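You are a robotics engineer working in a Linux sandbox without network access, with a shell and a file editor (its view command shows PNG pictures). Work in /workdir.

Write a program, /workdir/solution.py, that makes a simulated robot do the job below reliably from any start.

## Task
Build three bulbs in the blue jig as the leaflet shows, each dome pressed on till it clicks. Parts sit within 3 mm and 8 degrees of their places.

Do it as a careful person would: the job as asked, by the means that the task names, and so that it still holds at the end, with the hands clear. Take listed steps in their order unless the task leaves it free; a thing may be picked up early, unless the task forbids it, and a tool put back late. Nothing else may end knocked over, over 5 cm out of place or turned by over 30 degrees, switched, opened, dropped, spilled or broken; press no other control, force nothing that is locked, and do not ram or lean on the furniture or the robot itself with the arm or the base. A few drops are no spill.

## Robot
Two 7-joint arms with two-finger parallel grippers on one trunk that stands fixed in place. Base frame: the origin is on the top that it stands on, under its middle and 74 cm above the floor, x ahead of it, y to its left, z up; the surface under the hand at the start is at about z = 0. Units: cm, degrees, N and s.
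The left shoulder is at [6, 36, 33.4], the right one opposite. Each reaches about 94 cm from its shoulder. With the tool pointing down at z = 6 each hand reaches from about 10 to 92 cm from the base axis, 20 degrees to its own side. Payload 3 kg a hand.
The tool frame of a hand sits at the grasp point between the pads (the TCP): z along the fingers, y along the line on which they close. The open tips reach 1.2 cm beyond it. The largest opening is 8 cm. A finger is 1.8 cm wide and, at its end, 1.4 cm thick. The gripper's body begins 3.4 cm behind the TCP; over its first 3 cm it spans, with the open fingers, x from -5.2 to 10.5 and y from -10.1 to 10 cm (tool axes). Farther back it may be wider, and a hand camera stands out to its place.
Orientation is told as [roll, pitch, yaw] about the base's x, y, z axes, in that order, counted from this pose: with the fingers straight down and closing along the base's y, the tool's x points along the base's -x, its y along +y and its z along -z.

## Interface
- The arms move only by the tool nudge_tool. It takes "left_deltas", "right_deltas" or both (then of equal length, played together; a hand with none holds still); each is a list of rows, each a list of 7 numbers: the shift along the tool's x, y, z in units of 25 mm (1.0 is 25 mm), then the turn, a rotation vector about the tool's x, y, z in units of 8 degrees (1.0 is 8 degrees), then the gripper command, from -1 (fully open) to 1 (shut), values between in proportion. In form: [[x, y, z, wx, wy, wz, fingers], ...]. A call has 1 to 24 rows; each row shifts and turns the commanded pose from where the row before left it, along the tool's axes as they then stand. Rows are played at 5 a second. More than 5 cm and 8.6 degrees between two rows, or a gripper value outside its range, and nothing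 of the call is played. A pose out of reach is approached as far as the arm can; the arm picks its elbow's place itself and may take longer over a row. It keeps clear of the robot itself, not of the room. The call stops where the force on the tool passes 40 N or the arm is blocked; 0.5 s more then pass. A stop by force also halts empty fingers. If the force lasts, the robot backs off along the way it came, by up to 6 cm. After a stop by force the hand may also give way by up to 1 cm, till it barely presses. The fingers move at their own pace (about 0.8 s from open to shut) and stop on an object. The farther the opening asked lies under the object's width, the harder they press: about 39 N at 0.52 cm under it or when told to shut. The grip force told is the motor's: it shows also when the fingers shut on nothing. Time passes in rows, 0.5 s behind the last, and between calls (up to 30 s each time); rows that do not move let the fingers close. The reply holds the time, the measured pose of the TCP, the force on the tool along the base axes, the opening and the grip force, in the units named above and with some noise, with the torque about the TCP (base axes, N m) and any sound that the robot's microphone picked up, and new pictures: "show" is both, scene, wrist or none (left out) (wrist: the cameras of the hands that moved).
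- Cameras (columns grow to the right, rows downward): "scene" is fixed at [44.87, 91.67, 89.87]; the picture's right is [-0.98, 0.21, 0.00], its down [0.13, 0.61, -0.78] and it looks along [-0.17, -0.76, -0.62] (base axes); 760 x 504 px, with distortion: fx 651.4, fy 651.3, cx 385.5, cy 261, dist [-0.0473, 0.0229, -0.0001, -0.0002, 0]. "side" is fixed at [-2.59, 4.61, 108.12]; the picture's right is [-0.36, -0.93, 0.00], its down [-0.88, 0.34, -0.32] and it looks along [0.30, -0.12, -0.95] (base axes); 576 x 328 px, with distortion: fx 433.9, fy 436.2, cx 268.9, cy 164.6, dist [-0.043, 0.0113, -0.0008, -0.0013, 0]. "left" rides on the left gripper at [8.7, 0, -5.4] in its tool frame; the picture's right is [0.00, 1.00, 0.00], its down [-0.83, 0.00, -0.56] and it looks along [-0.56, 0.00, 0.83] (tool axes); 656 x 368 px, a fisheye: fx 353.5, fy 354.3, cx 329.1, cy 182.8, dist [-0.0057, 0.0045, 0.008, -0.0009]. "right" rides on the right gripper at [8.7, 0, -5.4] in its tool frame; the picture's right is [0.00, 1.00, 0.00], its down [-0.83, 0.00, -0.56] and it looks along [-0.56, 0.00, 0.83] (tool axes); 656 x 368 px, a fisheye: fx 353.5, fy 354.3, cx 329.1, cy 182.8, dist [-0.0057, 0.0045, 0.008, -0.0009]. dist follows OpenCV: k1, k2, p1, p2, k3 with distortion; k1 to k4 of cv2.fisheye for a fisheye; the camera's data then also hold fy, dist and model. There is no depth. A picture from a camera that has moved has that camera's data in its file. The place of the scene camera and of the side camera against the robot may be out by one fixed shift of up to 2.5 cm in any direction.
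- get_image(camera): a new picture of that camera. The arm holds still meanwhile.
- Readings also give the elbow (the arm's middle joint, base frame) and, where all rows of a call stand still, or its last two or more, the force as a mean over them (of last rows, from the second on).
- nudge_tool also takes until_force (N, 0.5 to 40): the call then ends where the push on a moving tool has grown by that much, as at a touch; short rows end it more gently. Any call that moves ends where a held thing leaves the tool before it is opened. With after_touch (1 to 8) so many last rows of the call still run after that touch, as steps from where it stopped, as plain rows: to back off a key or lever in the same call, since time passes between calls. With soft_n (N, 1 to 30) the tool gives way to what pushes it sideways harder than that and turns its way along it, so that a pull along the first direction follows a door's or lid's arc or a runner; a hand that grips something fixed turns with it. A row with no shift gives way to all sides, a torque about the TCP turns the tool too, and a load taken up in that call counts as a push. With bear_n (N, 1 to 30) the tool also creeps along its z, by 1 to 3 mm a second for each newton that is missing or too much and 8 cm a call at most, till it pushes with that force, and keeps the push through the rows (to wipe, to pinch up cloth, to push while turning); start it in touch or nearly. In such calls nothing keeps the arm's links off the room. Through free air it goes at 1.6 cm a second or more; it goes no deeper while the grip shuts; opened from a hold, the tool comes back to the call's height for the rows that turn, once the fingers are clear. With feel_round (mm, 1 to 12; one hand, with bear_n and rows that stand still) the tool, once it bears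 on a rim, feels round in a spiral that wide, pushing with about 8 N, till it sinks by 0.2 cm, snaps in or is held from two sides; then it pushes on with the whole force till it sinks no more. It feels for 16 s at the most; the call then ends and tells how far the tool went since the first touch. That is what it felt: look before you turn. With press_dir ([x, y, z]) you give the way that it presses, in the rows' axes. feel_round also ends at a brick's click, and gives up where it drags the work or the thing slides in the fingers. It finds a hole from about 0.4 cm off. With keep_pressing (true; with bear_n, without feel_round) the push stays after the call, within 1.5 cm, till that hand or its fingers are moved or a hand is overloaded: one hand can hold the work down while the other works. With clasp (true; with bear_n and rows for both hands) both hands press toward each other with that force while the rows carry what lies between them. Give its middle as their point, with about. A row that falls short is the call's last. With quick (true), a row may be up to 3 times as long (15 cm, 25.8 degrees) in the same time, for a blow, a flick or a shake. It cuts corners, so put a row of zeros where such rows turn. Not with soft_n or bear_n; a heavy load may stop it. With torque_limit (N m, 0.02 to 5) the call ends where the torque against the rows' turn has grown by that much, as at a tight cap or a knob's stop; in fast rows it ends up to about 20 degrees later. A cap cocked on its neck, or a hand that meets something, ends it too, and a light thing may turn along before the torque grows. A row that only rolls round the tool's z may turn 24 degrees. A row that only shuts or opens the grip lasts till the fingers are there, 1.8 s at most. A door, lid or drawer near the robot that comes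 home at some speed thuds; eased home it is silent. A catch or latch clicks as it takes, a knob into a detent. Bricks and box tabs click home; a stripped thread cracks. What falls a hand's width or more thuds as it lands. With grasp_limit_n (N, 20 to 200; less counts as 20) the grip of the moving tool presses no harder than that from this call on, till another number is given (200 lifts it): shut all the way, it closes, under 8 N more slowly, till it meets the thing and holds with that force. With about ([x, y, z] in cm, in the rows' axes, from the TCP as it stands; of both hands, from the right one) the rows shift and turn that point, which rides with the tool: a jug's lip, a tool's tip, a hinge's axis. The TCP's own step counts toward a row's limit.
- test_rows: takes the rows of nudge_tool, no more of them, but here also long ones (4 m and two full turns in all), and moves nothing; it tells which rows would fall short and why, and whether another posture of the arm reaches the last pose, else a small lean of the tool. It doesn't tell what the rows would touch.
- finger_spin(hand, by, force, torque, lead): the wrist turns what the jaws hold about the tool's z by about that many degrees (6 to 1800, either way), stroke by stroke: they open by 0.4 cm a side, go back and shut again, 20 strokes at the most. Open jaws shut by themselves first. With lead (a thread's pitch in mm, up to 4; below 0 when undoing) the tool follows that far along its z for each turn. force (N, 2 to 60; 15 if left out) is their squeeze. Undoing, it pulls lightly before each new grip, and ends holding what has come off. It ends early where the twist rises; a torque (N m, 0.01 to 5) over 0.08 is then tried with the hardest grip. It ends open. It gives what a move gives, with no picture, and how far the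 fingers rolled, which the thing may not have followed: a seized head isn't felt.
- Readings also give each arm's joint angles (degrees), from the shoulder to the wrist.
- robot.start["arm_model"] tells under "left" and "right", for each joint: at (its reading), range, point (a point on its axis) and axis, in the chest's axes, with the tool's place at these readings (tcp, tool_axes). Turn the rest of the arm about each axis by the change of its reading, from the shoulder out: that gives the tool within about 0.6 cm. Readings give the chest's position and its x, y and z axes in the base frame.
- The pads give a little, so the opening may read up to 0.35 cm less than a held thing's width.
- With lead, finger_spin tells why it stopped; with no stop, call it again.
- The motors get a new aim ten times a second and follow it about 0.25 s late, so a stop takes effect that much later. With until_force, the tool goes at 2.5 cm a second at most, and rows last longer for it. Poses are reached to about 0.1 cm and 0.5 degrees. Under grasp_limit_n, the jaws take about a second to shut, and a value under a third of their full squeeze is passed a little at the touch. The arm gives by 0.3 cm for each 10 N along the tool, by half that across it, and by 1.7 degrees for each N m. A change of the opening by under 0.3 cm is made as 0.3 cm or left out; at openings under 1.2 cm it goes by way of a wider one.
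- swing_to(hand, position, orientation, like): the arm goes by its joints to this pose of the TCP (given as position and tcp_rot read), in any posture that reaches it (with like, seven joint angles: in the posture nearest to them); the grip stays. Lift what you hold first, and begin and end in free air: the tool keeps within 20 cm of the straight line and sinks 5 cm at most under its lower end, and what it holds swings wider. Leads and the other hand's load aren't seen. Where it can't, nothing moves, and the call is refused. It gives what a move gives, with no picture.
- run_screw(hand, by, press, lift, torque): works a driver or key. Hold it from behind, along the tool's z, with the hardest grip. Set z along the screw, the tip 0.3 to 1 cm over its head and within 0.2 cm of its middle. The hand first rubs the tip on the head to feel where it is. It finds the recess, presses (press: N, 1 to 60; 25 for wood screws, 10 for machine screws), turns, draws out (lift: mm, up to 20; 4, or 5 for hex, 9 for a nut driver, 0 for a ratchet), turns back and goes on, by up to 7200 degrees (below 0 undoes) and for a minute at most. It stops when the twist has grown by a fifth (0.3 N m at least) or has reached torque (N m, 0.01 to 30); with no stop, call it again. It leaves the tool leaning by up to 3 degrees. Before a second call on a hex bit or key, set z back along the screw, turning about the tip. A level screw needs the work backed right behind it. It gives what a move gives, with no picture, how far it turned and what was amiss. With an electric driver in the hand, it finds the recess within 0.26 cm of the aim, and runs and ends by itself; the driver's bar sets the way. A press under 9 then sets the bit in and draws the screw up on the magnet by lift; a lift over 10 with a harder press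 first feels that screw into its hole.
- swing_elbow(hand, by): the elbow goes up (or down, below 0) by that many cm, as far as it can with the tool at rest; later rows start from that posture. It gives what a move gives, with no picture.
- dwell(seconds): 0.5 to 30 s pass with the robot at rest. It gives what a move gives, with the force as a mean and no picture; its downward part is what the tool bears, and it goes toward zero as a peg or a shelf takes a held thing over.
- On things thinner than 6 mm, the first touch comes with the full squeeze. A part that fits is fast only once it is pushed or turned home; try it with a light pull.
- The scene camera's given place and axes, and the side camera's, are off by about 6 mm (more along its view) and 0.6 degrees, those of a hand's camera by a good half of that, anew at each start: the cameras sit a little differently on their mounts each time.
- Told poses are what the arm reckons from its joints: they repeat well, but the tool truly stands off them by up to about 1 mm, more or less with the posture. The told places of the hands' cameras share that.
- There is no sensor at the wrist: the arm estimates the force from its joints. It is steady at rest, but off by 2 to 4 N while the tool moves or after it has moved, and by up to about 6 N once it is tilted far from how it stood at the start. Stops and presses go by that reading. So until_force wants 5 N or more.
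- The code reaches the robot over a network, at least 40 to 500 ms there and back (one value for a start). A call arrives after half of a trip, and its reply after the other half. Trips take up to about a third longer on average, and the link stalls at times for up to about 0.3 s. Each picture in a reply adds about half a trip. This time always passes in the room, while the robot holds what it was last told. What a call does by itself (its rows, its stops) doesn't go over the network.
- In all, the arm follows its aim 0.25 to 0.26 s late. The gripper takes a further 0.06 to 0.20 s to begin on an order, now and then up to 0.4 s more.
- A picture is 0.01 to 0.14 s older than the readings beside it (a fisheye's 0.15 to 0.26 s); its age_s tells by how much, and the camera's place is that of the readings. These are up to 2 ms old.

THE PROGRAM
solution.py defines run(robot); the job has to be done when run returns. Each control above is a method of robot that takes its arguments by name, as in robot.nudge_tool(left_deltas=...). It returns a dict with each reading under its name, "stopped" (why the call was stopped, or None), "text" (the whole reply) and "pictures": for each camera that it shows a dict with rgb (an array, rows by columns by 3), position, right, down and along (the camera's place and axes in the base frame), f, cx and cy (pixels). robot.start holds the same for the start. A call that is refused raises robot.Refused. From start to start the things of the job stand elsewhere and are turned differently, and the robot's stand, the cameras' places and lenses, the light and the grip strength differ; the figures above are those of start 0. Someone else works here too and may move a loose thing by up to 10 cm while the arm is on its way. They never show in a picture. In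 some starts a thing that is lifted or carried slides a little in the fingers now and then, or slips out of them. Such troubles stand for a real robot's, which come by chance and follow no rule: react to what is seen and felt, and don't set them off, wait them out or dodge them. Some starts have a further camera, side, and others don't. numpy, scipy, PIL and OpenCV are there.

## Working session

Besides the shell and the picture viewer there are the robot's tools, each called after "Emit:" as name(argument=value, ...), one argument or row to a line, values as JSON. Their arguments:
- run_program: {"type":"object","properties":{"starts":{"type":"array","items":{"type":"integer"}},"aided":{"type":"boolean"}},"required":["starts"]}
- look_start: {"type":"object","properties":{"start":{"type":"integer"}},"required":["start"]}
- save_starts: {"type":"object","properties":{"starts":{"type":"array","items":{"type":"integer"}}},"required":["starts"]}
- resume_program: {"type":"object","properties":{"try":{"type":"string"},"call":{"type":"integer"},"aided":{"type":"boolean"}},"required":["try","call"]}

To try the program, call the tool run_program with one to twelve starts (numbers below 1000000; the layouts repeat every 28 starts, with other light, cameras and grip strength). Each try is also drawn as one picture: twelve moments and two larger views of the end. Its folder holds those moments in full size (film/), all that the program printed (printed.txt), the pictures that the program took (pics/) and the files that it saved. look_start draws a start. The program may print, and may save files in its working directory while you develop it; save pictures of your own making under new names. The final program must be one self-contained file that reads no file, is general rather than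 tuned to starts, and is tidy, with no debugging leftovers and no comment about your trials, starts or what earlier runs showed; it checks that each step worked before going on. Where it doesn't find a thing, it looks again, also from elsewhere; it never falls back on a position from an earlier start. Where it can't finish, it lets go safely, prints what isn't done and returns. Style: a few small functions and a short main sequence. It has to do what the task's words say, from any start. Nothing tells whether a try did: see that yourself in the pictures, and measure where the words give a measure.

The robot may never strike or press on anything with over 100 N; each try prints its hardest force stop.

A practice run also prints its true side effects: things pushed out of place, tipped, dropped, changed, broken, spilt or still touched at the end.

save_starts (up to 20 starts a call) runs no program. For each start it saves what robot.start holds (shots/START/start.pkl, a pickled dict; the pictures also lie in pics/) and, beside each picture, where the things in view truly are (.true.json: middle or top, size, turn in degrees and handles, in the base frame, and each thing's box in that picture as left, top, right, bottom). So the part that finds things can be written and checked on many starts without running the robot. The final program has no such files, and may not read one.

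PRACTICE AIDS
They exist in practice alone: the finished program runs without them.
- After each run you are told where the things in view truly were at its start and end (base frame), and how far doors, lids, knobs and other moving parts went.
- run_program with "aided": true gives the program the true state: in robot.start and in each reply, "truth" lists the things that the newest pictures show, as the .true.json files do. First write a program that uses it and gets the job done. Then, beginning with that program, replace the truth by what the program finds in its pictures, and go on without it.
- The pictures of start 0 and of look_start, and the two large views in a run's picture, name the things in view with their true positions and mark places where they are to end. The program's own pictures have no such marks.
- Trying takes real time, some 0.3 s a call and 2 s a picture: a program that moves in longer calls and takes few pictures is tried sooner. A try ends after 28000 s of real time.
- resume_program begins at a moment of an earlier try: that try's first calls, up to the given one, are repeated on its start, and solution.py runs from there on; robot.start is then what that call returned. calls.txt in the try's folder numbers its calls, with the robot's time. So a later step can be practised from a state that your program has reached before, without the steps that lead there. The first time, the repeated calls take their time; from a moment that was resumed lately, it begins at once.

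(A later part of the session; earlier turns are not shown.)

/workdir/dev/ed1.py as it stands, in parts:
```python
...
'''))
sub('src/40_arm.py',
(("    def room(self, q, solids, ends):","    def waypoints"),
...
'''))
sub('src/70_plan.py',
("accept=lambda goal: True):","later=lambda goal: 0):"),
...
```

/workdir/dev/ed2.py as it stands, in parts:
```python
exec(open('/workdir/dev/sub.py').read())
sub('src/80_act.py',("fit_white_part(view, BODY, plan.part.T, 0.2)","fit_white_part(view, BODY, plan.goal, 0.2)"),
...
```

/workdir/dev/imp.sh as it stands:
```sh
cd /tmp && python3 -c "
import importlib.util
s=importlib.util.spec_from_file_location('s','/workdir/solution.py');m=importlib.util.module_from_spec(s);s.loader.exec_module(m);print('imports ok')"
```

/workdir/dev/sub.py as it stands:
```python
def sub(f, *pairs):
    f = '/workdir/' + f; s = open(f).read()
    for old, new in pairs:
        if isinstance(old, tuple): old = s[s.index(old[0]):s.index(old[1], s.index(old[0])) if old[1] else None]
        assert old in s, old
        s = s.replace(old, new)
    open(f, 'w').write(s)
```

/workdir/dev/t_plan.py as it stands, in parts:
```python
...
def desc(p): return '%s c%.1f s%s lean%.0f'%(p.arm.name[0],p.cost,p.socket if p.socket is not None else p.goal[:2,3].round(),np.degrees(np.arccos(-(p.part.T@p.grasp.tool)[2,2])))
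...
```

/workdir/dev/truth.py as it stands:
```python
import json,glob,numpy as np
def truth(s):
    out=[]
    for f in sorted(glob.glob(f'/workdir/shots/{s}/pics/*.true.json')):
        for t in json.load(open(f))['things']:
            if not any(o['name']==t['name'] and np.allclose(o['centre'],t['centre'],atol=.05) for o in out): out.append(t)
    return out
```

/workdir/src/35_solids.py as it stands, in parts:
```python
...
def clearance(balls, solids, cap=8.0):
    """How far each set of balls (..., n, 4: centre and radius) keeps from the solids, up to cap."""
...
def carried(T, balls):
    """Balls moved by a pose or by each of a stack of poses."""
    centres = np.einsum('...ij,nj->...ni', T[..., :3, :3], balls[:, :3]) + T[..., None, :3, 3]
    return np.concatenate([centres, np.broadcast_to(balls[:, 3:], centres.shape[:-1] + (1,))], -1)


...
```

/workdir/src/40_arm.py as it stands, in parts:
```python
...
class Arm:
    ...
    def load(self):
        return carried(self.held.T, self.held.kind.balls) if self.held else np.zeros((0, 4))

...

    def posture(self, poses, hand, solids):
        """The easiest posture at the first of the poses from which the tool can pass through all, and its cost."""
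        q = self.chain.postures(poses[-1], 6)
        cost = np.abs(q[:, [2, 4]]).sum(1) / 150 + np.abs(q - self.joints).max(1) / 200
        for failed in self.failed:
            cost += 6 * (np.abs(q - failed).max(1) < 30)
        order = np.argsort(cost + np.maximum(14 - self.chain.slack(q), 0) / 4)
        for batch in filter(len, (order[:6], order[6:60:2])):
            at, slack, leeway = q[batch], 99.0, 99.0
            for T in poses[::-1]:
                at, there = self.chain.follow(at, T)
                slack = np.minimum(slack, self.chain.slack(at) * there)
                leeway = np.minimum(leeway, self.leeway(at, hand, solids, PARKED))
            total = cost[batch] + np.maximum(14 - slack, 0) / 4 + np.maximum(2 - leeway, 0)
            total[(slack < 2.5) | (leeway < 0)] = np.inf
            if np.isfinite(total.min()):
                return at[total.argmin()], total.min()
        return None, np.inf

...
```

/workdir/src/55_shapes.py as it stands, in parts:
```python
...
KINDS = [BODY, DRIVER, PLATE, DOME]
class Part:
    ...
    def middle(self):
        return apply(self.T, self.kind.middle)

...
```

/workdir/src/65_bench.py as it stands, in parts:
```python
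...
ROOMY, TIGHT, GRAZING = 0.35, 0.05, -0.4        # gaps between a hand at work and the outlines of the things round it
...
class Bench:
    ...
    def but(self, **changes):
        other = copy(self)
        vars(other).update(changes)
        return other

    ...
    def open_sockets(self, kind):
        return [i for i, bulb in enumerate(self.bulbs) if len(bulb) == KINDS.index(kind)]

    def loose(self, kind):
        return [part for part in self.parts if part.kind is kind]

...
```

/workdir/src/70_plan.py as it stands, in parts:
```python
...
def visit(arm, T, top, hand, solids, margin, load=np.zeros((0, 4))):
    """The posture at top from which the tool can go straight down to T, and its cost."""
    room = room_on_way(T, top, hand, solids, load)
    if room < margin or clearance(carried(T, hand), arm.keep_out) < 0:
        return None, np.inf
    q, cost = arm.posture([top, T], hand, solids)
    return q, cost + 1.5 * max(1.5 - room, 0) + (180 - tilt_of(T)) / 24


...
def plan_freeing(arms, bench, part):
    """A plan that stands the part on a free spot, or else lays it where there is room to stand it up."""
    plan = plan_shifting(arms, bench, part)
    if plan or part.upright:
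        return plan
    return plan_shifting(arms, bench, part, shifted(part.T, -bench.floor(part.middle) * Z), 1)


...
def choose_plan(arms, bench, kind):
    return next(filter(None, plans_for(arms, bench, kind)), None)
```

```bash
cd /workdir && cat src/80_act.py src/90_main.py
```

```text
# ---------------------------------------------------------------- handling the parts

# For each kind: how far above its seat it meets the socket's edge, where the lowering ends, how far above
# its seat it may stop and still be in, and how far the fingers open to let it go.
FITS = {BODY: (1.9, -0.5, 0.6, 7.2), DRIVER: (0.9, 0.3, 0.55, 1.25),
        PLATE: (0.9, -0.4, 0.4, 1.7), DOME: (0.65, -0.4, 0.32, 7.2)}
FEELING = np.array([(0, 0), (0, 0), (0.2, 0), (-0.2, 0), (0, 0.18), (0, -0.18), (0.4, 0), (-0.4, 0)])
LEDGE = 7.18        # inside a seated body, the fingers have room to open only above this height


def at_height(T, z):
    return shifted(T, (z - T[2, 3]) * Z)


def approach(arm, T):
    """Goes level till it is over T, and then down to it. Whether something has stopped it."""
    arm.move(at_height(T, arm.sent[2, 3]), within=1.2)
    return arm.move(T, 1.0, until_force=8)


def feel(arm, T, force=6):
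    """Goes slowly down to T, or till it touches. Whether it has touched."""
    return arm.move(T, 0.3, until_force=force)


def lift(arm, height):
    arm.move(at_height(arm.sent, height), within=2.5)


def let_go(arm, opening):
    arm.held = None
    arm.grip(opening)


def take(arm, part, grasp):
    """From right above the part: goes down and grips it."""
    if approach(arm, part.T @ grasp.tool):
        raise Stuck(f'something is in the way to the {part.kind.name}')
    opening = arm.opening
    arm.grip(0)
    if not 0.8 * min(grasp.width, part.kind.width) - 0.1 < arm.width < grasp.width + 0.5:
        arm.grip(opening)
        raise Stuck(f'the fingers have missed the {part.kind.name}')
    arm.held = Part(part.kind, inv(arm.tool) @ part.T)


def pick(bench, plan):
    arm, part = plan.arm, plan.part
    top = above_part(part.T @ plan.grasp.tool)
    part.inspected = False
    part.missed.append((arm, top))
    arm.grip(plan.grasp.opening)
    go(arm, bench, plan.pick, top)
    view = arm.look()
    arm.hide_robot(view)
    if not refit(view, bench, part):
        raise Stuck(f"the {part.kind.name} isn't where it was")
    take(arm, part, plan.grasp)
    part.missed.clear()
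    bench.parts.remove(part)
    lift(arm, top[2, 3])


def carry(bench, plan):
    plan.arm.travel(plan.place, bench.solids(), plan.over)


def set_down(bench, plan):
    arm, part, height = plan.arm, plan.part, plan.arm.sent[2, 3]
    measure_held(arm, arm.look())
    T = plan.goal @ inv(arm.held.T)
    if part.kind is DRIVER or lowest(carried(T, hand_balls(arm.width))) < 0.2:
        T = plan.goal @ plan.grasp.tool
    if not approach(arm, shifted(T, 1.5 * Z)):
        feel(arm, shifted(T, -0.7 * Z))
    part.T, part.moved, part.inspected, part.distance = plan.goal, True, False, np.inf
    bench.parts.append(part)
    let_go(arm, plan.grasp.opening)
    lift(arm, height)


def aim(bench, plan):
    """The tool's pose with the part in its seat, from a picture that shows both."""
    arm = plan.arm
    view = arm.look()
    measure_held(arm, view)
    if gap(inv(arm.held.T), plan.grasp.tool)[1] > 14:
        raise Stuck(f'the {arm.held.kind.name} has turned in the fingers')
    arm.hide_robot(view)
    view.hide(apply(arm.tool, arm.held.hull))
    return shifted(plan.goal, measure_seat(view, bench, plan.socket, plan.part.kind)) @ inv(arm.held.T)


def lower_in(bench, plan):
    """Lowers the part into its socket. Where it stops on the edge, it looks again and tries a little aside."""
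    arm, height = plan.arm, plan.arm.sent[2, 3]
    edge_height, end, allowed, _ = FITS[plan.part.kind]
    for aside in FEELING:
        T = aim(bench, plan)
        T = shifted(T, aside @ unit(T[:3, :2].T * [1, 1, 0]))
        if not approach(arm, shifted(T, (edge_height + 0.7) * Z)):
            feel(arm, shifted(T, end * Z))
        if arm.tool[2, 3] - max(T[2, 3], (plan.goal @ plan.grasp.tool)[2, 3]) < allowed:
            return T
        lift(arm, height)
    raise Stuck(f"the {plan.part.kind.name} doesn't go in")


def let_go_driver(arm, T):
    """Raises the driver till the fingers have room to open, so that it drops home."""
    arm.held = None
    for more in (0, 0.15, 0.3):
        arm.move(above(T, (finger_balls(0), LEDGE + more)))
        arm.grip(FITS[DRIVER][3])
        if arm.width > arm.opening - 0.12:
            return
        arm.grip(0)


def insert(bench, plan):
    arm, part, height = plan.arm, plan.part, plan.arm.sent[2, 3]
    arm.sounds.clear()
    T = lower_in(bench, plan)
    plan.goal = at_height(pose((T @ arm.held.T)[:3, 3], plan.goal[:3, :3]), part.kind.seat)
    part.T, bench.unchecked = bench.seat(part.kind, plan.socket), plan
    bench.bulbs[plan.socket].append(part)
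    if part.kind is DRIVER:
        let_go_driver(arm, T)
    else:
        let_go(arm, FITS[part.kind][3])
    lift(arm, height)


def press(bench, plan):
    """Presses on the part with shut fingers, on a dome till it clicks. How far it stands above its seat."""
    arm, kind = plan.arm, plan.part.kind
    if gap(arm.sent, plan.over)[0] > 3:
        go(arm, bench, plan.place, plan.over)
    R = arm.sent[:3, :3]
    T = pose(apply(plan.goal, kind.height * Z) - R @ [0.9 * np.clip(-R[2, 0] * 10, -1, 1), 0, 1.2], R)
    arm.grip(0)
    if arm.width > 0.5:
        arm.held, bench.unchecked = Part(kind, inv(plan.grasp.tool)), None
        bench.bulbs[plan.socket].pop()
        raise Stuck(f'the {kind.name} has stuck to the fingers')
    approach(arm, shifted(T, 0.7 * Z))
    for force in (20, 28, 34) if kind is DOME else (6,):
        touched = feel(arm, shifted(T, -(0.3 + force / 25) * Z), force)
        proud = arm.tool[2, 3] - T[2, 3] if touched else -1.0
        if arm.heard('snap') or abs(proud) > 0.3:
            break
    lift(arm, plan.over[2, 3])
    return proud


def body_in_socket(bench, plan):
    """Looks into the seated body. How far its pins are turned from the jig's line, or None if it isn't there."""
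    def dislike(swivel, tilt, R):
        return abs(swivel) / 120 + tilt / 5

    for distance in (16, 22, 30):
        view = look_at([plan.arm], bench, apply(plan.goal, 4 * Z), distance, dislike)
        body = view and fit_white_part(view, BODY, plan.goal, 0.2)
        angle = body and pocket_turn(view, body.T)
        if angle is not None and np.linalg.norm(body.middle - plan.part.middle) < 0.6:
            return angle
    return None


def check(bench, plan):
    """Makes sure that the part last put in sits right, and takes it out again if it doesn't."""
    arm, part = plan.arm, plan.part
    if part.kind is BODY:
        angle = body_in_socket(bench, plan)
        part.T = pose(part.T[:3, 3], turn(Z, angle or 0) @ bench.jig[:3, :3])
        sits, proud = angle is not None and abs(angle) < 5, 0
    else:
        proud = press(bench, plan)
        sits = arm.heard('snap') if part.kind is DOME else abs(proud) < 0.25
    if not sits:
        arm.grip(plan.grasp.opening if part.kind.width > 2 else 1.9)
        go(arm, bench, plan.place, plan.over)
    bench.unchecked = None
    if not sits:
        bench.bulbs[plan.socket].pop()
        part.T = shifted(plan.goal, max(proud, 0) / 2 * Z)
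        take(arm, part, plan.grasp)
        raise Stuck(f"the {part.kind.name} doesn't sit right")
# ---------------------------------------------------------------- the job

def rise(arm):
    """Takes the hand and its load straight up, clear of all parts."""
    top = above(arm.sent, (np.vstack([hand_balls(8), arm.load]), LOOSE_HEIGHT + 2))
    if arm.sent[2, 3] < 15:
        with suppress(Stuck):
            lift(arm, max(top[2, 3], arm.sent[2, 3] + 3))


def put_aside(arm, bench):
    """Stands what the hand holds on a free spot."""
    part, grasp = Part(arm.held.kind, arm.tool @ arm.held.T), Grasp(arm.held.kind, inv(arm.held.T), 2.1, arm.width)
    goals = [(stood(rest, part.kind, spot, angle, 0), cost + 10 * (tilt_of(rest) > 20))
             for spot, cost in free_spots([arm, arm.other], bench, part)
             for rest, _ in part.kind.rests for angle in range(0, 360, 30)]
    for goal, _ in sorted(goals, key=lambda goal: goal[1] + unhandiness(arm, goal[0] @ grasp.tool)):
        q, cost = place_posture(arm, bench, part, grasp, goal, None)
        if q is not None:
            plan = Plan(cost, arm, part, grasp, goal, None, None, q)
            carry(bench, plan)
            return set_down(bench, plan)
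    raise Stuck(f'there is no place for the {part.kind.name}')


def free_hands(arms, bench):
    """Gets both hands empty and up in the free."""
    for arm in arms:
        if arm.held:
            arm.call('dwell', seconds=1)
        if not arm.holds:
            arm.held = None
        rise(arm)
        if arm.holds:
            put_aside(arm, bench)


def advance(arms, bench, kind):
    """Takes the next step toward a part of this kind in each socket."""
    if bench.unchecked:
        return check(bench, bench.unchecked)
    if not bench.loose(kind):
        search_anew(arms, bench, kind, bench.jig[:3, 3])
    plan = choose_plan(arms, bench, kind)
    if plan is None:
        raise Impasse(f'no {kind.name} can be brought into the jig')
    if not plan.part.inspected:
        return inspect(arms, bench, plan.part)
    pick(bench, plan)
    carry(bench, plan)
    (set_down if plan.socket is None else insert)(bench, plan)


def recover(arms, bench):
    """After a step has failed: frees the hands and looks for what may have got lost."""
    where = min((arm.tool[:3, 3] for arm in arms if not arm.parked), key=lambda p: p[2], default=bench.jig[:3, 3])
    free_hands(arms, bench)
    bench.seen[:] = False
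    search(arms, bench, KINDS, where, 36)


def fit_all(arms, bench, kind):
    failed = False
    for _ in range(60):
        try:
            if failed:
                recover(arms, bench)
            if not bench.open_sockets(kind) and not bench.unchecked:
                return
            advance(arms, bench, kind)
            failed = False
        except Stuck:
            failed = True
    raise Impasse(f'a {kind.name} could not be fitted')


def put_down_here(arm):
    """Lowers what the hand holds till it touches, and lets go."""
    arm.move(above(arm.sent, (arm.load, -0.5)), 1.0, until_force=6)
    let_go(arm, min(arm.width + 1.4, 8))


def withdraw(arms, bench):
    """Parks both arms with empty hands."""
    for attempt in range(5):
        with suppress(Stuck):
            for arm in arms:
                if arm.holds and attempt > 1:
                    put_down_here(arm)
            free_hands(arms, bench)
            for arm in arms:
                arm.park(bench.solids())
            return


def not_done(bench):
    """What each socket still lacks, in words."""
    sure = [len(bulb) - bool(bench.unchecked and bench.unchecked.socket == i) for i, bulb in enumerate(bench.bulbs)]
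    return '; '.join(f'socket {i + 1} lacks its ' + ', '.join(kind.name for kind in KINDS[count:])
                     for i, count in enumerate(sure) if count < len(KINDS))


def run(robot):
    reading, bench = dict(robot.start), Bench()
    arms = left, right = Arm(robot, reading, 'left'), Arm(robot, reading, 'right')
    left.other, right.other = right, left
    try:
        for arm in arms:
            lift(arm, max(arm.sent[2, 3], 36))
        withdraw(arms, bench)
        survey(arms, bench)
        for kind in KINDS:
            fit_all(arms, bench, kind)
    except (Stuck, Impasse) as trouble:
        print(f'Not finished, as {trouble}: {not_done(bench)}.')
    withdraw(arms, bench)
```

```bash
cd /workdir && sleep 200; cat /tmp/tp1.txt /tmp/tp2.txt | sed -E 's/ (bo|dr|pl|do)[LR][0-9]+(\/18)?//g' | cut -c1-220; pgrep -fa t_plan
```

```text
1 -23.0 pl[19 -33]>[14 -11]L11/25 10s
8 -43.0 pl[22 -44]>[32 -81]R16/18 dr[17 -51]>[16 -87]R18/18 dr[13 -27]>[30 -3]L21/40 pl[7 -53]>[24 -85]R14/40 16s
21 14.0 dr[10 47]>[40 56]L21/60 dr[9 55]>[46 60]L13/40 8s
23 -3.0 dr[23 3]>[44 1]L6 dr[33 12]>[40 -53]R15/60 do[44 -11]>[12 13]R5 bo[37 -9]>[42 -9]R8/25 pl[19 -38]>[46 -45]R14/50 10s
0 -13.0 dr[8 7]>[30 11]R12/32 6s
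2 7.0 bo[13 25]>[14 13]R9/32 do[39 -4]>[14 13]R4 do[21 -9]>[18 -15]L4 FAIL plate[  2. -24.] socks[2] 15s
5 -18.0 dr[31 -4]>[38 12]L4 dr[19 22]>[20 14]R13/18 pl[5 -23]>[36 6]L17/32 13s
7 7.0 dr[37 10]>[16 -13]L5 bo[15 25]>[14 13]R9/25 dr[43 48]>[44 27]L4 do[23 -38]>[18 -15]L9/25 13s
10 -13.0 pl[16 -44]>[46 -63]R19/50 5s
11 -53.0 dr[16 -44]>[38 -77]R14/55 dr[38 -10]>[40 -13]R17/60 9s
12 -13.0 dr[23 -16]>[46 -63]R17/60 dr[9 8]>[14 -13]L9/18 pl[11 -48]>[36 11]R17/50 9s
13 -38.0 do[20 -43]>[42 2]R14/18 dr[45 -13]>[14 -14]L9 bo[41 -17]>[23 -12]L21/73 bo[28 -12]>[30 -4]L14/25 17s
15 -38.0 dr[21 -31]>[18 -14]L10/18 bo[5 -22]>[40 2]L13/25 7s
16 -43.0 dr[17 -32]>[44 -1]L19/40 dr[53 -11]>[46 -3]R11 10s
18 -58.0 dr[30 -53]>[30 -82]R11 dr[29 -48]>[38 -78]R11 dr[22 -32]>[14 -14]L15/40 8s
20 -23.0 pl[18 -29]>[44 19]L9/25 4s
23 -3.0 dr[22 3]>[18 17]R7 dr[32 13]>[27 22]R17/90 8s dr[28 21]>[28 21]R12/60 do[44 -10]>[42 1]R4 bo[37 -9]>[42 17]R9/33 pl[19 -38]>[46 -45]R14/50 18s
25 -13.0 dr[13 -8]>[12 -11]L6 6s
26 -5.0 dr[18 29]>[24 19]R9/25 dr[26 36]>[24 19]R11/25 7s
27 -23.0 dr[38 3]>[27 12]R24/90 dr[28 11]>[28 11]R16/60 15s
```

```bash
cd /workdir && cat dev/t_why.py dev/t_plan.py dev/t_short.py; python3 dev/t_why.py 58 2 -24 | tail -30; python3 dev/brief.py 022 114 | cut -c1-200
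```

```text
import sys; A=sys.argv[1:]; sys.argv=sys.argv[:1]
exec(open('/workdir/dev/t_plan.py').read())
arms,b,d=load(int(A[0]),A[3] if len(A)>3 else 'bench'); b.margin=TIGHT
part=min(b.parts,key=lambda p:np.hypot(p.middle[0]-float(A[1]),p.middle[1]-float(A[2]))); print(part.kind.name,part.middle,[(p.kind.name,p.middle[:2].round()) for p in b.parts if 0<np.linalg.norm(p.middle-part.middle)<17])
rows=[]
for g in shifting_grasps(b,part):
    T=part.T@g.tool; hand=hand_balls(g.opening)
    k=clearance(carried(T,hand),arms[0].keep_out); r=room_on_way(T,above_part(T),hand,b.solids([part]))
    rows.append((min(k,r),k,r,g))
for m,k,r,g in sorted(rows,key=lambda r:-r[0])[:10]:
    T=part.T@g.tool; hand=hand_balls(g.opening)
    print('keep %.2f room %.2f'%(k,r),'z',T[:3,2],'cam',T[:3,0],'open %.1f'%g.opening,[round(float(a.posture([above_part(T),T],hand,b.solids([part]))[1]),1) for a in arms])
exec(open('/workdir/dev/lib.py').read()); exec(open('/workdir/dev/mock.py').read()); exec(open('/workdir/dev/truth.py').read())
KN={k.name:k for k in KINDS}
def load(s,name='bench'):
    f=sorted(glob.glob(f'/workdir/runs/*_start{s}/{name}.pkl'))[-1]
    d=pickle.load(open(f,'rb')); b=Bench()
    for k in 'jig tray fixed screens seen'.split(): setattr(b,k,d[k])
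    b.parts=[Part(KN[n],T,m,dd) for n,T,m,dd in d['parts']]
    b.bulbs=[[Part(KN[n],T,m,dd) for n,T,m,dd in bu] for bu in d.get('bulbs',[[],[],[]])]
    if abs(b.fixed[4][1][0]-14.6)<.01: b.fixed[4:5]=[box(b.jig, (-12.5, 12.5), (-3, 3), (0, JIG_TOP)),*[drum(b.jig @ pose(x * X), 0.5, (0, 0.55)) for x in (-13.55, 13.55)]]
    m=Mock(s); reading=dict(m.start)
    arms=L,R=Arm(m,reading,'left'),Arm(m,reading,'right'); L.other,R.other=R,L
    for a in arms: a.park(Bench().solids()); a.calibrated=True
    return arms,b,d
def desc(p): return '%s c%.1f s%s lean%.0f'%(p.arm.name[0],p.cost,p.socket if p.socket is not None else p.goal[:2,3].round(),np.degrees(np.arccos(-(p.part.T@p.grasp.tool)[2,2])))
if __name__=='__main__':
  for s in map(int,sys.argv[1:]):
    arms,b,d=load(s); out=[]; t0=time.process_time()
    for kind in KINDS:
      for _ in range(12):
        if not b.open_sockets(kind): break
        t=time.process_time()
        p=choose_plan(arms,b,kind); dt=time.process_time()-t; dt=' %.0fs'%dt if dt>8 else ''
        if p is None:
            part=b.loose(kind)[0]; out.append('FAIL %s%s%s socks%s'%(kind.name,part.middle[:2].round(),dt,b.open_sockets(kind))); b.parts.remove(part); k=b.open_sockets(kind)[0]; part.T=b.seat(kind,k); b.bulbs[k].append(part); continue
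        lean=round(180-tilt_of(p.grasp.tool))
        out.append(p.part.kind.name[:2]+('' if p.socket is not None else '%s>%s'%(p.part.middle[:2].round(),p.goal[:2,3].round())).replace('.','').replace('  ',' ').replace('[ ','[')+p.arm.name[0].upper()+'%.0f'%p.cost+('/%d'%lean if lean else '')+dt)
        p.part.T=p.goal; p.part.moved=True
        if p.socket is not None: b.parts.remove(p.part); p.part.T=b.seat(kind,p.socket); b.bulbs[p.socket].append(p.part)
    print(s%28,b.jig[1,3].round(),' '.join(out),'%.0fs'%(time.process_time()-t0),flush=True)
import sys,re; runs=sys.argv[1]; sys.argv=['x']; __name__='x'
exec(open('/workdir/dev/t_plan.py').read())
arms,b,d=load(100)
for run in sorted(glob.glob(f'/workdir/runs/{runs}_*')):
    f=open(run+'/calls.pkl','rb'); n=0
    while True:
        try: c,a,r=pickle.load(f)
        except EOFError: break
        n+=1
        ks=[k for k in r if 'reach' in k or 'short' in k]
        if ks:
            h='left' if 'left_deltas' in a else 'right'; arm=arms[h=='right']; arm.reading.update(r)
            q=arm.joints; links=arm.chain.balls(q)[0]; al=np.vstack([links[13:],carried(arm.tool,hand_balls(arm.width))])
            k=clearance(al[:,None],arm.keep_out); i=k.argmin()
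            c=al[i,:3]-arms[int(al[i,1]<0)].base; print(run[-3:],n,h[0],q.astype(int),arm.tool[:3,3].round(1),'lean%.0f w%.1f'%(180-tilt_of(arm.tool),arm.width),'keep %.1f ball %d'%(k[i],i-9),c.round(1),'self %.1f'%apart(al[al[:,3]>1][None],links[None,LINK_BALLS[:,0]<=1])[0],re.sub(r'row \d+|the arm would meet the| and .* degrees|\(1 is at the shoulder\)','',str(r[ks[0]]))[:60])
plate [  2.32 -23.84   0.15] []
keep -0.09 room 0.59 z [-0.   -0.53 -0.85] cam [-0.    0.85 -0.53] open 3.3 [inf, inf]
keep -0.09 room 0.59 z [-0.   -0.53 -0.85] cam [-0.    0.85 -0.53] open 2.1 [inf, inf]
keep -0.16 room 0.59 z [ 0.14 -0.51 -0.85] cam [-0.22  0.82 -0.53] open 3.3 [inf, inf]
keep -0.16 room 0.59 z [ 0.14 -0.51 -0.85] cam [-0.22  0.82 -0.53] open 2.1 [inf, inf]
keep -0.32 room 0.59 z [-0.14 -0.51 -0.85] cam [ 0.22  0.82 -0.53] open 3.3 [inf, inf]
keep -0.32 room 0.59 z [-0.14 -0.51 -0.85] cam [ 0.22  0.82 -0.53] open 2.1 [inf, inf]
keep -0.36 room 0.59 z [ 0.26 -0.46 -0.85] cam [-0.42  0.73 -0.53] open 3.3 [inf, inf]
keep -0.36 room 0.59 z [ 0.26 -0.46 -0.85] cam [-0.42  0.73 -0.53] open 2.1 [inf, inf]
keep -0.46 room 0.59 z [ 0.37 -0.37 -0.85] cam [-0.6   0.6  -0.53] open 2.1 [inf, inf]
keep -0.50 room 0.56 z [-0.   -0.77 -0.64] cam [ 0.   -0.64  0.77] open 3.3 [inf, inf]
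== 022_start114
 search t-67
64 l body (14,25) s1 c9.5 <the left hand didn't get to its place> recover search t0
80 l body (13,25) s1 c10.2 <the left hand didn't get to its place> recover search t1
95 l body (14,25) s2 c13.6 <the left hand didn't get to its place> recover search t-1
111 l body (14,25) s2 c14.1 <the left hand didn't get to its place> recover search t-31
126 l body (50,31) s2 c0.7 m0.89 REL[2 -7 -4] !1.17 t0 t78
150 l body (51,43) s1 c1.2 m0.84 REL[2 -5 -3] !1.15 t-3 t0
173 r body (13,25) sN c8.1 m0.54 !-0.03 t0
197 r body (14,13) s0 c0.7 m0.87 REL[-2 5 4] !1.20 t0
221 r driver (32,30) s0 c1.8 m0.90 REL[-16 3 12] !z8.15 p-0.05
247 l driver (42,39) s2 c2.0 m0.90 REL[5 -5 -7] !z8.16 p-0.04
276 l driver (42,54) s1 c0.9 m0.89 REL[8 -2 -8] !z8.18 p-0.02
302 r plate (44,6) s1 c1.5 m0.96 REL[-1 -2 -6] !7.00 !z9.7 p-0.00
329 r plate (12,1) s0 c3.8 m0.80 REL[-8 6 11] !7.11 !z9.89 p-0.03
358 l plate (2,-24) sN c12.0 NO <there is no clear way> recover search
365 l plate (2,-24) sN c11.3 NO <there is no clear way> recover search
372 r plate (2,-24) sN c15.4 RRRRR <the right arm finds no way> recover search
385 l plate (2,-24) sN c15.9 <the left hand didn't get to its place> recover put_aside m0.62 !-0.03 search
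411 l plate (12,-15) s2 c1.2 m0.91 REL[9 4 -8] !7.01 !z9.72 p0.02
436 l dome (39,-4) s2 c0.9 m0.57 REL[-4 5 16] !7.56 !z12.73 SNAP p0.08
461 l dome (21,-9) s1 c1.3 m0.78 REL[10 3 12] !7.84 m0.54 REL[7 -2 3] !7.63 !z12.7 SNAP p0.05
492 r dome (29,-26) s0 c4.7 RR m0.62 REL[-4 2 9] !7.60 !z12.69 SNAP p0.04
end 902.4s real 1079 cpu 91
```

```bash
cd /workdir && python3 dev/t_short.py '02[23]' 2>&1 | cut -c1-200 | head -40
```

```text
112 416 r [ 113    8  -87  147 -163  -32  117] [ 29.2 -21.6  15.9] lean0 w0.0 keep 8.0 ball -9 [20.2 13.7 55.1] self 8.9  (: joint 5, 6, 7 at its end ; short by 0.8 cm)
113 72 r [  36   12  -39  162 -156  -28  -11] [ 19.2 -32.6   9.4] lean18 w3.4 keep -0.6 ball 38 [10.1  3.1 15.5] self 4.8  (:  robot's body; short by 0.9 cm)
113 88 r [ -2  11  35 162 157 -28  10] [ 19.2 -32.4   9.5] lean18 w3.4 keep -0.5 ball 36 [10.4  2.3 15.5] self 4.8  (:  robot's body; short by 0.9 cm)
113 104 r [  36   12  -39  162 -155  -28  -12] [ 19.2 -32.6   9.4] lean18 w3.4 keep -0.6 ball 38 [10.1  3.1 15.5] self 4.8  (:  robot's body; short by 0.9 cm)
113 120 r [ -3  11  36 162 157 -27  10] [ 19.2 -32.4   9.4] lean18 w3.4 keep -0.6 ball 36 [10.4  2.3 15.4] self 4.8  (:  robot's body; short by 0.9 cm)
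113 136 r [-31  16  52 161 158 -28  27] [ 19.2 -32.5   9.3] lean18 w3.4 keep -0.4 ball 36 [10.2  3.7 15.3] self 4.6  (:  robot's body; short by 0.9 cm)
113 139 r [-45  11  66 161 164 -32  21] [ 19.2 -32.5  11.7] lean18 w3.4 keep -0.4 ball 36 [10.1  3.7 17.8] self 3.5  (: joint 5, 6 at its end ; short by 0.6 cm)
113 152 r [-30  15  52 161 158 -28  27] [ 19.2 -32.5   9.3] lean18 w3.4 keep -0.4 ball 36 [10.1  3.8 15.4] self 4.6  (:  robot's body; short by 0.9 cm)
113 155 r [-44  11  64 161 164 -32  20] [ 19.2 -32.5  11.7] lean18 w3.4 keep -0.4 ball 36 [10.1  3.8 17.7] self 3.6  (: joint 5, 6 at its end ; short by 0.6 cm)
114 73 l [  88   13  -46  162 -157  -28  -17] [13.5 24.8  9.6] lean18 w8.0 keep -0.8 ball 36 [ 5.8 -8.6 15.6] self 4.4  (:  robot's body; short by 0.9 cm)
114 75 l [ 103    7  -59  162 -164  -32   -8] [13.5 24.8 12. ] lean18 w8.0 keep -0.7 ball 36 [ 5.8 -8.6 18.1] self 3.6  (: joint 5, 6 at its end ; short by 0.6 cm)
114 87 l [ 112   16  -59  161 -159  -29  -34] [13.5 24.7  9.6] lean18 w8.0 keep -0.7 ball 38 [ 5.4 -9.  15.6] self 4.4  (:  robot's body; short by 0.9 cm)
114 89 l [ 126   13  -72  161 -163  -32  -29] [13.5 24.7 11.8] lean18 w8.0 keep -0.7 ball 38 [ 5.4 -9.  17.9] self 2.7  (: joint 5, 6 at its end ; short by 0.7 cm)
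114 102 l [  89   13  -47  162 -155  -29  -18] [13.5 24.8  9.6] lean18 w8.0 keep -0.8 ball 36 [ 5.8 -8.7 15.6] self 4.5  (:  robot's body; short by 0.9 cm)
114 104 l [  98    7  -54  162 -164  -32   -6] [13.5 24.8 12. ] lean18 w8.0 keep -0.7 ball 36 [ 5.8 -8.7 18.1] self 4.2  (: joint 5, 6 at its end ; short by 0.6 cm)
114 118 l [ 28  12  44 162 156 -28  14] [13.5 24.9  9.7] lean18 w8.0 keep -0.8 ball 38 [ 6.  -8.4 15.7] self 4.5  (:  robot's body; short by 0.3 cm)
114 120 l [ 11   6  58 162 163 -32   4] [13.4 24.9 12.3] lean18 w8.0 keep -0.4 ball 38 [ 6.  -8.3 18.3] self 3.4  (: joint 5, 6 at its end ; short by 0.4 cm)
114 398 l [  15   92   69  121 -123   51   43] [  2.6 -23.5   2. ] lean29 w1.1 keep -0.6 ball 38 [-2.8 10.6  8.5] self 19.1  (:  robot's body; short by 1.4 cm)
116 283 r [  -8   18   20  159  149  -23 -167] [ 21.2 -38.8   6.3] lean18 w3.3 keep -1.0 ball 45 [ 9.5 -6.  15. ] self 4.0  (:  robot's body; short by 0.7 cm)
116 454 r [ 113    8  -87  148 -163  -32  101] [ 29.1 -21.8  15.8] lean0 w0.0 keep 7.8 ball 21 [13.7 12.9 20. ] self 7.4  (: joint 5, 6 at its end ; short by 0.8 cm)
118 182 r [  71    5  -23  160 -164  -32    6] [ 12.7 -22.3  12.1] lean18 w7.8 keep 1.0 ball 10 [11.   5.2 16.4] self 5.7  (: joint 5, 6 at its end ; short by 1.1 cm)
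119 143 l [ 25  12  42 162 156 -28  14] [14.6 25.3  9.6] lean18 w7.8 keep -0.6 ball 38 [ 6.8 -8.1 15.6] self 4.7  (:  robot's body; short by 1.0 cm)
119 145 l [ 15   6  49 162 164 -32   3] [14.5 25.4 12.2] lean18 w7.8 keep -0.5 ball 38 [ 6.8 -8.1 18.2] self 4.5  (: joint 5, 6 at its end ; short by 0.4 cm)
119 165 l [  82   13  -44  161 -156  -28  -17] [14.7 25.2  9.4] lean18 w7.8 keep -0.4 ball 36 [ 6.7 -8.5 15.5] self 4.9  (:  robot's body; short by 1.0 cm)
119 167 l [  90    7  -50  161 -164  -32   -6] [14.6 25.2 11.9] lean18 w7.8 keep -0.5 ball 36 [ 6.7 -8.4 17.9] self 4.7  (: joint 5, 6 at its end ; short by 0.5 cm)
119 187 l [ 14  14  46 161 158 -29  20] [14.7 25.2  9.5] lean18 w7.8 keep -0.4 ball 38 [ 6.4 -8.7 15.5] self 4.8  (:  robot's body; short by 0.9 cm)
119 189 l [  3   9  56 161 164 -32  13] [14.6 25.2 11.7] lean18 w7.8 keep -0.4 ball 38 [ 6.3 -8.7 17.8] self 4.5  (: joint 5, 6 at its end ; short by 0.7 cm)
119 203 l [  82   13  -45  161 -156  -29  -17] [14.6 25.3  9.5] lean18 w7.8 keep -0.5 ball 36 [ 6.7 -8.3 15.5] self 4.7  (:  robot's body; short by 0.9 cm)
119 205 l [  91    7  -52  161 -164  -32   -7] [14.6 25.3 12. ] lean18 w7.8 keep -0.6 ball 36 [ 6.7 -8.2 18. ] self 4.5  (: joint 5, 6 at its end ; short by 0.5 cm)
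120 163 r [-17  31  48 163 -32  60  27] [ 13.6 -26.8   3.3] lean55 w1.7 keep -0.2 ball 40 [ 7.4  8.2 14. ] self 5.0  (:  robot's body; short by 1.0 cm)
120 165 r [-17  31  48 163 -32  60  27] [ 13.6 -26.8   3.3] lean55 w1.7 keep -0.2 ball 40 [ 7.4  8.2 14. ] self 5.0  (:  robot's body; short by 1.3 cm)
124 481 r [ -53    9   90  148  163  -32 -175] [ 29.1 -21.8  16. ] lean0 w0.0 keep 7.4 ball 45 [17.   7.7 22.2] self 8.5  (: joint 5, 6 at its end ; short by 0.8 cm)
127 128 r [ 113   12  -34  161 -157  -27  -10] [  4.9 -22.1   9.2] lean18 w8.0 keep -0.3 ball 38 [-1.2 10.8 15.2] self 5.1  (:  robot's body; short by 0.8 cm)
127 150 r [ 114   12  -36  161 -156  -28  -11] [  4.9 -22.    9.2] lean18 w8.0 keep -0.2 ball 38 [-1.3 10.9 15.3] self 5.2  (:  robot's body; short by 0.8 cm)
122 446 r [ 113    8  -87  147 -163  -32  115] [ 29.3 -21.8  15.9] lean0 w0.0 keep 8.0 ball -9 [20.3 13.5 55.1] self 8.8  (: joint 5, 6 at its end ; short by 0.8 cm)
123 438 r [-106    8   75  145  164  -32 -139] [ 29.3 -53.1  16. ] lean1 w0.0 keep 8.0 ball -9 [ 20.1 -15.6  55.2] self 10.2  (: joint 5, 6 at its end ; short by 0.7 cm)
129 417 r [ 115    8  -89  148 -163  -32  117] [ 29.2 -21.8  15.9] lean0 w0.0 keep 8.0 ball -9 [20.1 13.5 55.2] self 8.6  (: joint 5, 6, 7 at its end ; short by 0.8 cm)
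130 498 r [-124    7   79  146  165  -32 -152] [ 24.1 -57.9  15.9] lean1 w0.0 keep 8.0 ball -9 [ 15.5 -19.6  55.2] self 9.3  (: joint 5, 6 at its end ; short by 0.8 cm)
131 134 r [  36    6   40  155 -163  -33 -146] [  3.7 -15.7  13.4] lean18 w5.6 keep 1.0 ball 11 [ 2.3 12.  17.7] self 6.1  (: joint 5, 6 at its end ; short by 1.2 cm)
134 407 r [ -93   14  -23  160 -154  -26   -6] [  3.9 -51.    8.3] lean18 w8.0 keep -0.7 ball 10 [-8.8 -8.3 12.6] self 6.4  (:  robot's body; short by 0.8 cm)
```

```bash
cd /workdir && python3 - <<'EOF'
exec(open('/workdir/dev/sub.py').read())
sub('src/40_arm.py',
("    def posture(self, poses, hand, solids):","    def posture(self, poses, hand, solids, least=0):"),
("(leeway < 0)] = np.inf","(leeway < least)] = np.inf"))
sub('src/70_plan.py',
("clearance(carried(T, hand), arm.keep_out) < 0:","clearance(carried(T, hand), arm.keep_out) < min(margin, 0):"),
("arm.posture([top, T], hand, solids)","arm.posture([top, T], hand, solids, min(margin, 0))"))
EOF
./mk.sh dev/log.py && bash dev/imp.sh; python3 dev/t_plan.py 58 | sed -E 's/ (bo|dr|pl|do)[LR][0-9]+(\/18)?//g'; cat > dev/t_last.py <<'EOF'
import sys; A=sys.argv[1:]; sys.argv=sys.argv[:1]; __name__='x'
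exec(open('/workdir/dev/t_plan.py').read())
arms,b,d=load(int(A[0]),'last')
print([(p.kind.name,p.middle[:2].round(),p.upright) for p in b.parts],[len(x) for x in b.bulbs])
kind=next(k for k in KINDS if b.open_sockets(k))
t=time.process_time(); p=choose_plan(arms,b,kind); print(p and (p.part.kind.name,desc(p),p.grasp.width),time.process_time()-t)
EOF
python3 dev/t_last.py 113
```

```text
imports ok
2 7.0 bo[13 25]>[14 13]R9/32 do[39 -4]>[14 13]R4 do[21 -9]>[18 -15]L4 pl[2 -24]>[38 -17]L15/32 17s
[('dome', array([ 42., -41.]), np.True_), ('plate', array([ 20., -54.]), np.True_), ('driver', array([ 47., -21.]), np.True_), ('driver', array([28.,  7.]), np.True_), ('driver', array([ 9., 14.]), np.True_), ('dome', array([ 15., -23.]), np.True_), ('plate', array([ 19., -33.]), np.True_), ('body', array([32., 26.]), np.False_), ('dome', array([ 46., -61.]), np.True_), ('plate', array([46., 13.]), np.True_)] [1, 1, 0]
('plate', 'l c14.2 s[ 14. -11.] lean32', 1.2) 8.511209185
```

```bash
cd /workdir && cat >> dev/t_last.py <<'EOF'
for part in b.loose(kind):
  for m in (ROOMY,TIGHT,GRAZING):
    t=time.process_time(); p=plan_freeing(arms,b.but(margin=m),part); print(m,p and (desc(p),p.grasp.width),round(time.process_time()-t))
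EOF
python3 dev/t_last.py 113; python3 dev/t_why.py 113 32 26 last
```

```text
[('dome', array([ 42., -41.]), np.True_), ('plate', array([ 20., -54.]), np.True_), ('driver', array([ 47., -21.]), np.True_), ('driver', array([28.,  7.]), np.True_), ('driver', array([ 9., 14.]), np.True_), ('dome', array([ 15., -23.]), np.True_), ('plate', array([ 19., -33.]), np.True_), ('body', array([32., 26.]), np.False_), ('dome', array([ 46., -61.]), np.True_), ('plate', array([46., 13.]), np.True_)] [1, 1, 0]
('plate', 'l c14.2 s[ 14. -11.] lean32', 1.2) 8.481901764
0.35 None 0
0.05 None 0
-0.4 None 0
body [32.03 26.18  2.49] []
keep 7.76 room -1.40 z [-0.34 -0.05 -0.94] cam [-0.93 -0.13  0.34] open 3.8 [3.0, 0.8]
keep 4.82 room -1.40 z [ 0.34  0.05 -0.94] cam [-0.93 -0.13 -0.34] open 3.8 [inf, inf]
keep 5.01 room -1.40 z [ 0.34  0.05 -0.94] cam [0.93 0.13 0.34] open 3.8 [inf, inf]
keep 8.00 room -1.40 z [-0.34 -0.05 -0.94] cam [ 0.93  0.13 -0.34] open 3.8 [4.9, 0.8]
keep 5.81 room -1.45 z [-0. -0. -1.] cam [-0.99 -0.14  0.  ] open 3.8 [2.4, 0.8]
keep 8.00 room -1.45 z [-0. -0. -1.] cam [0.99 0.14 0.  ] open 3.8 [2.5, 0.8]
keep 8.00 room -1.45 z [ 0. -0. -1.] cam [-0.99 -0.14 -0.  ] open 6.6 [3.4, 0.8]
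keep 8.00 room -1.45 z [ 0. -0. -1.] cam [0.99 0.14 0.  ] open 6.6 [3.8, 0.8]
keep 8.00 room -1.45 z [ 0. -0. -1.] cam [-0.99 -0.14 -0.  ] open 7.8 [3.4, 0.8]
keep 8.00 room -1.45 z [ 0. -0. -1.] cam [0.99 0.14 0.  ] open 7.8 [3.8, 0.8]
```

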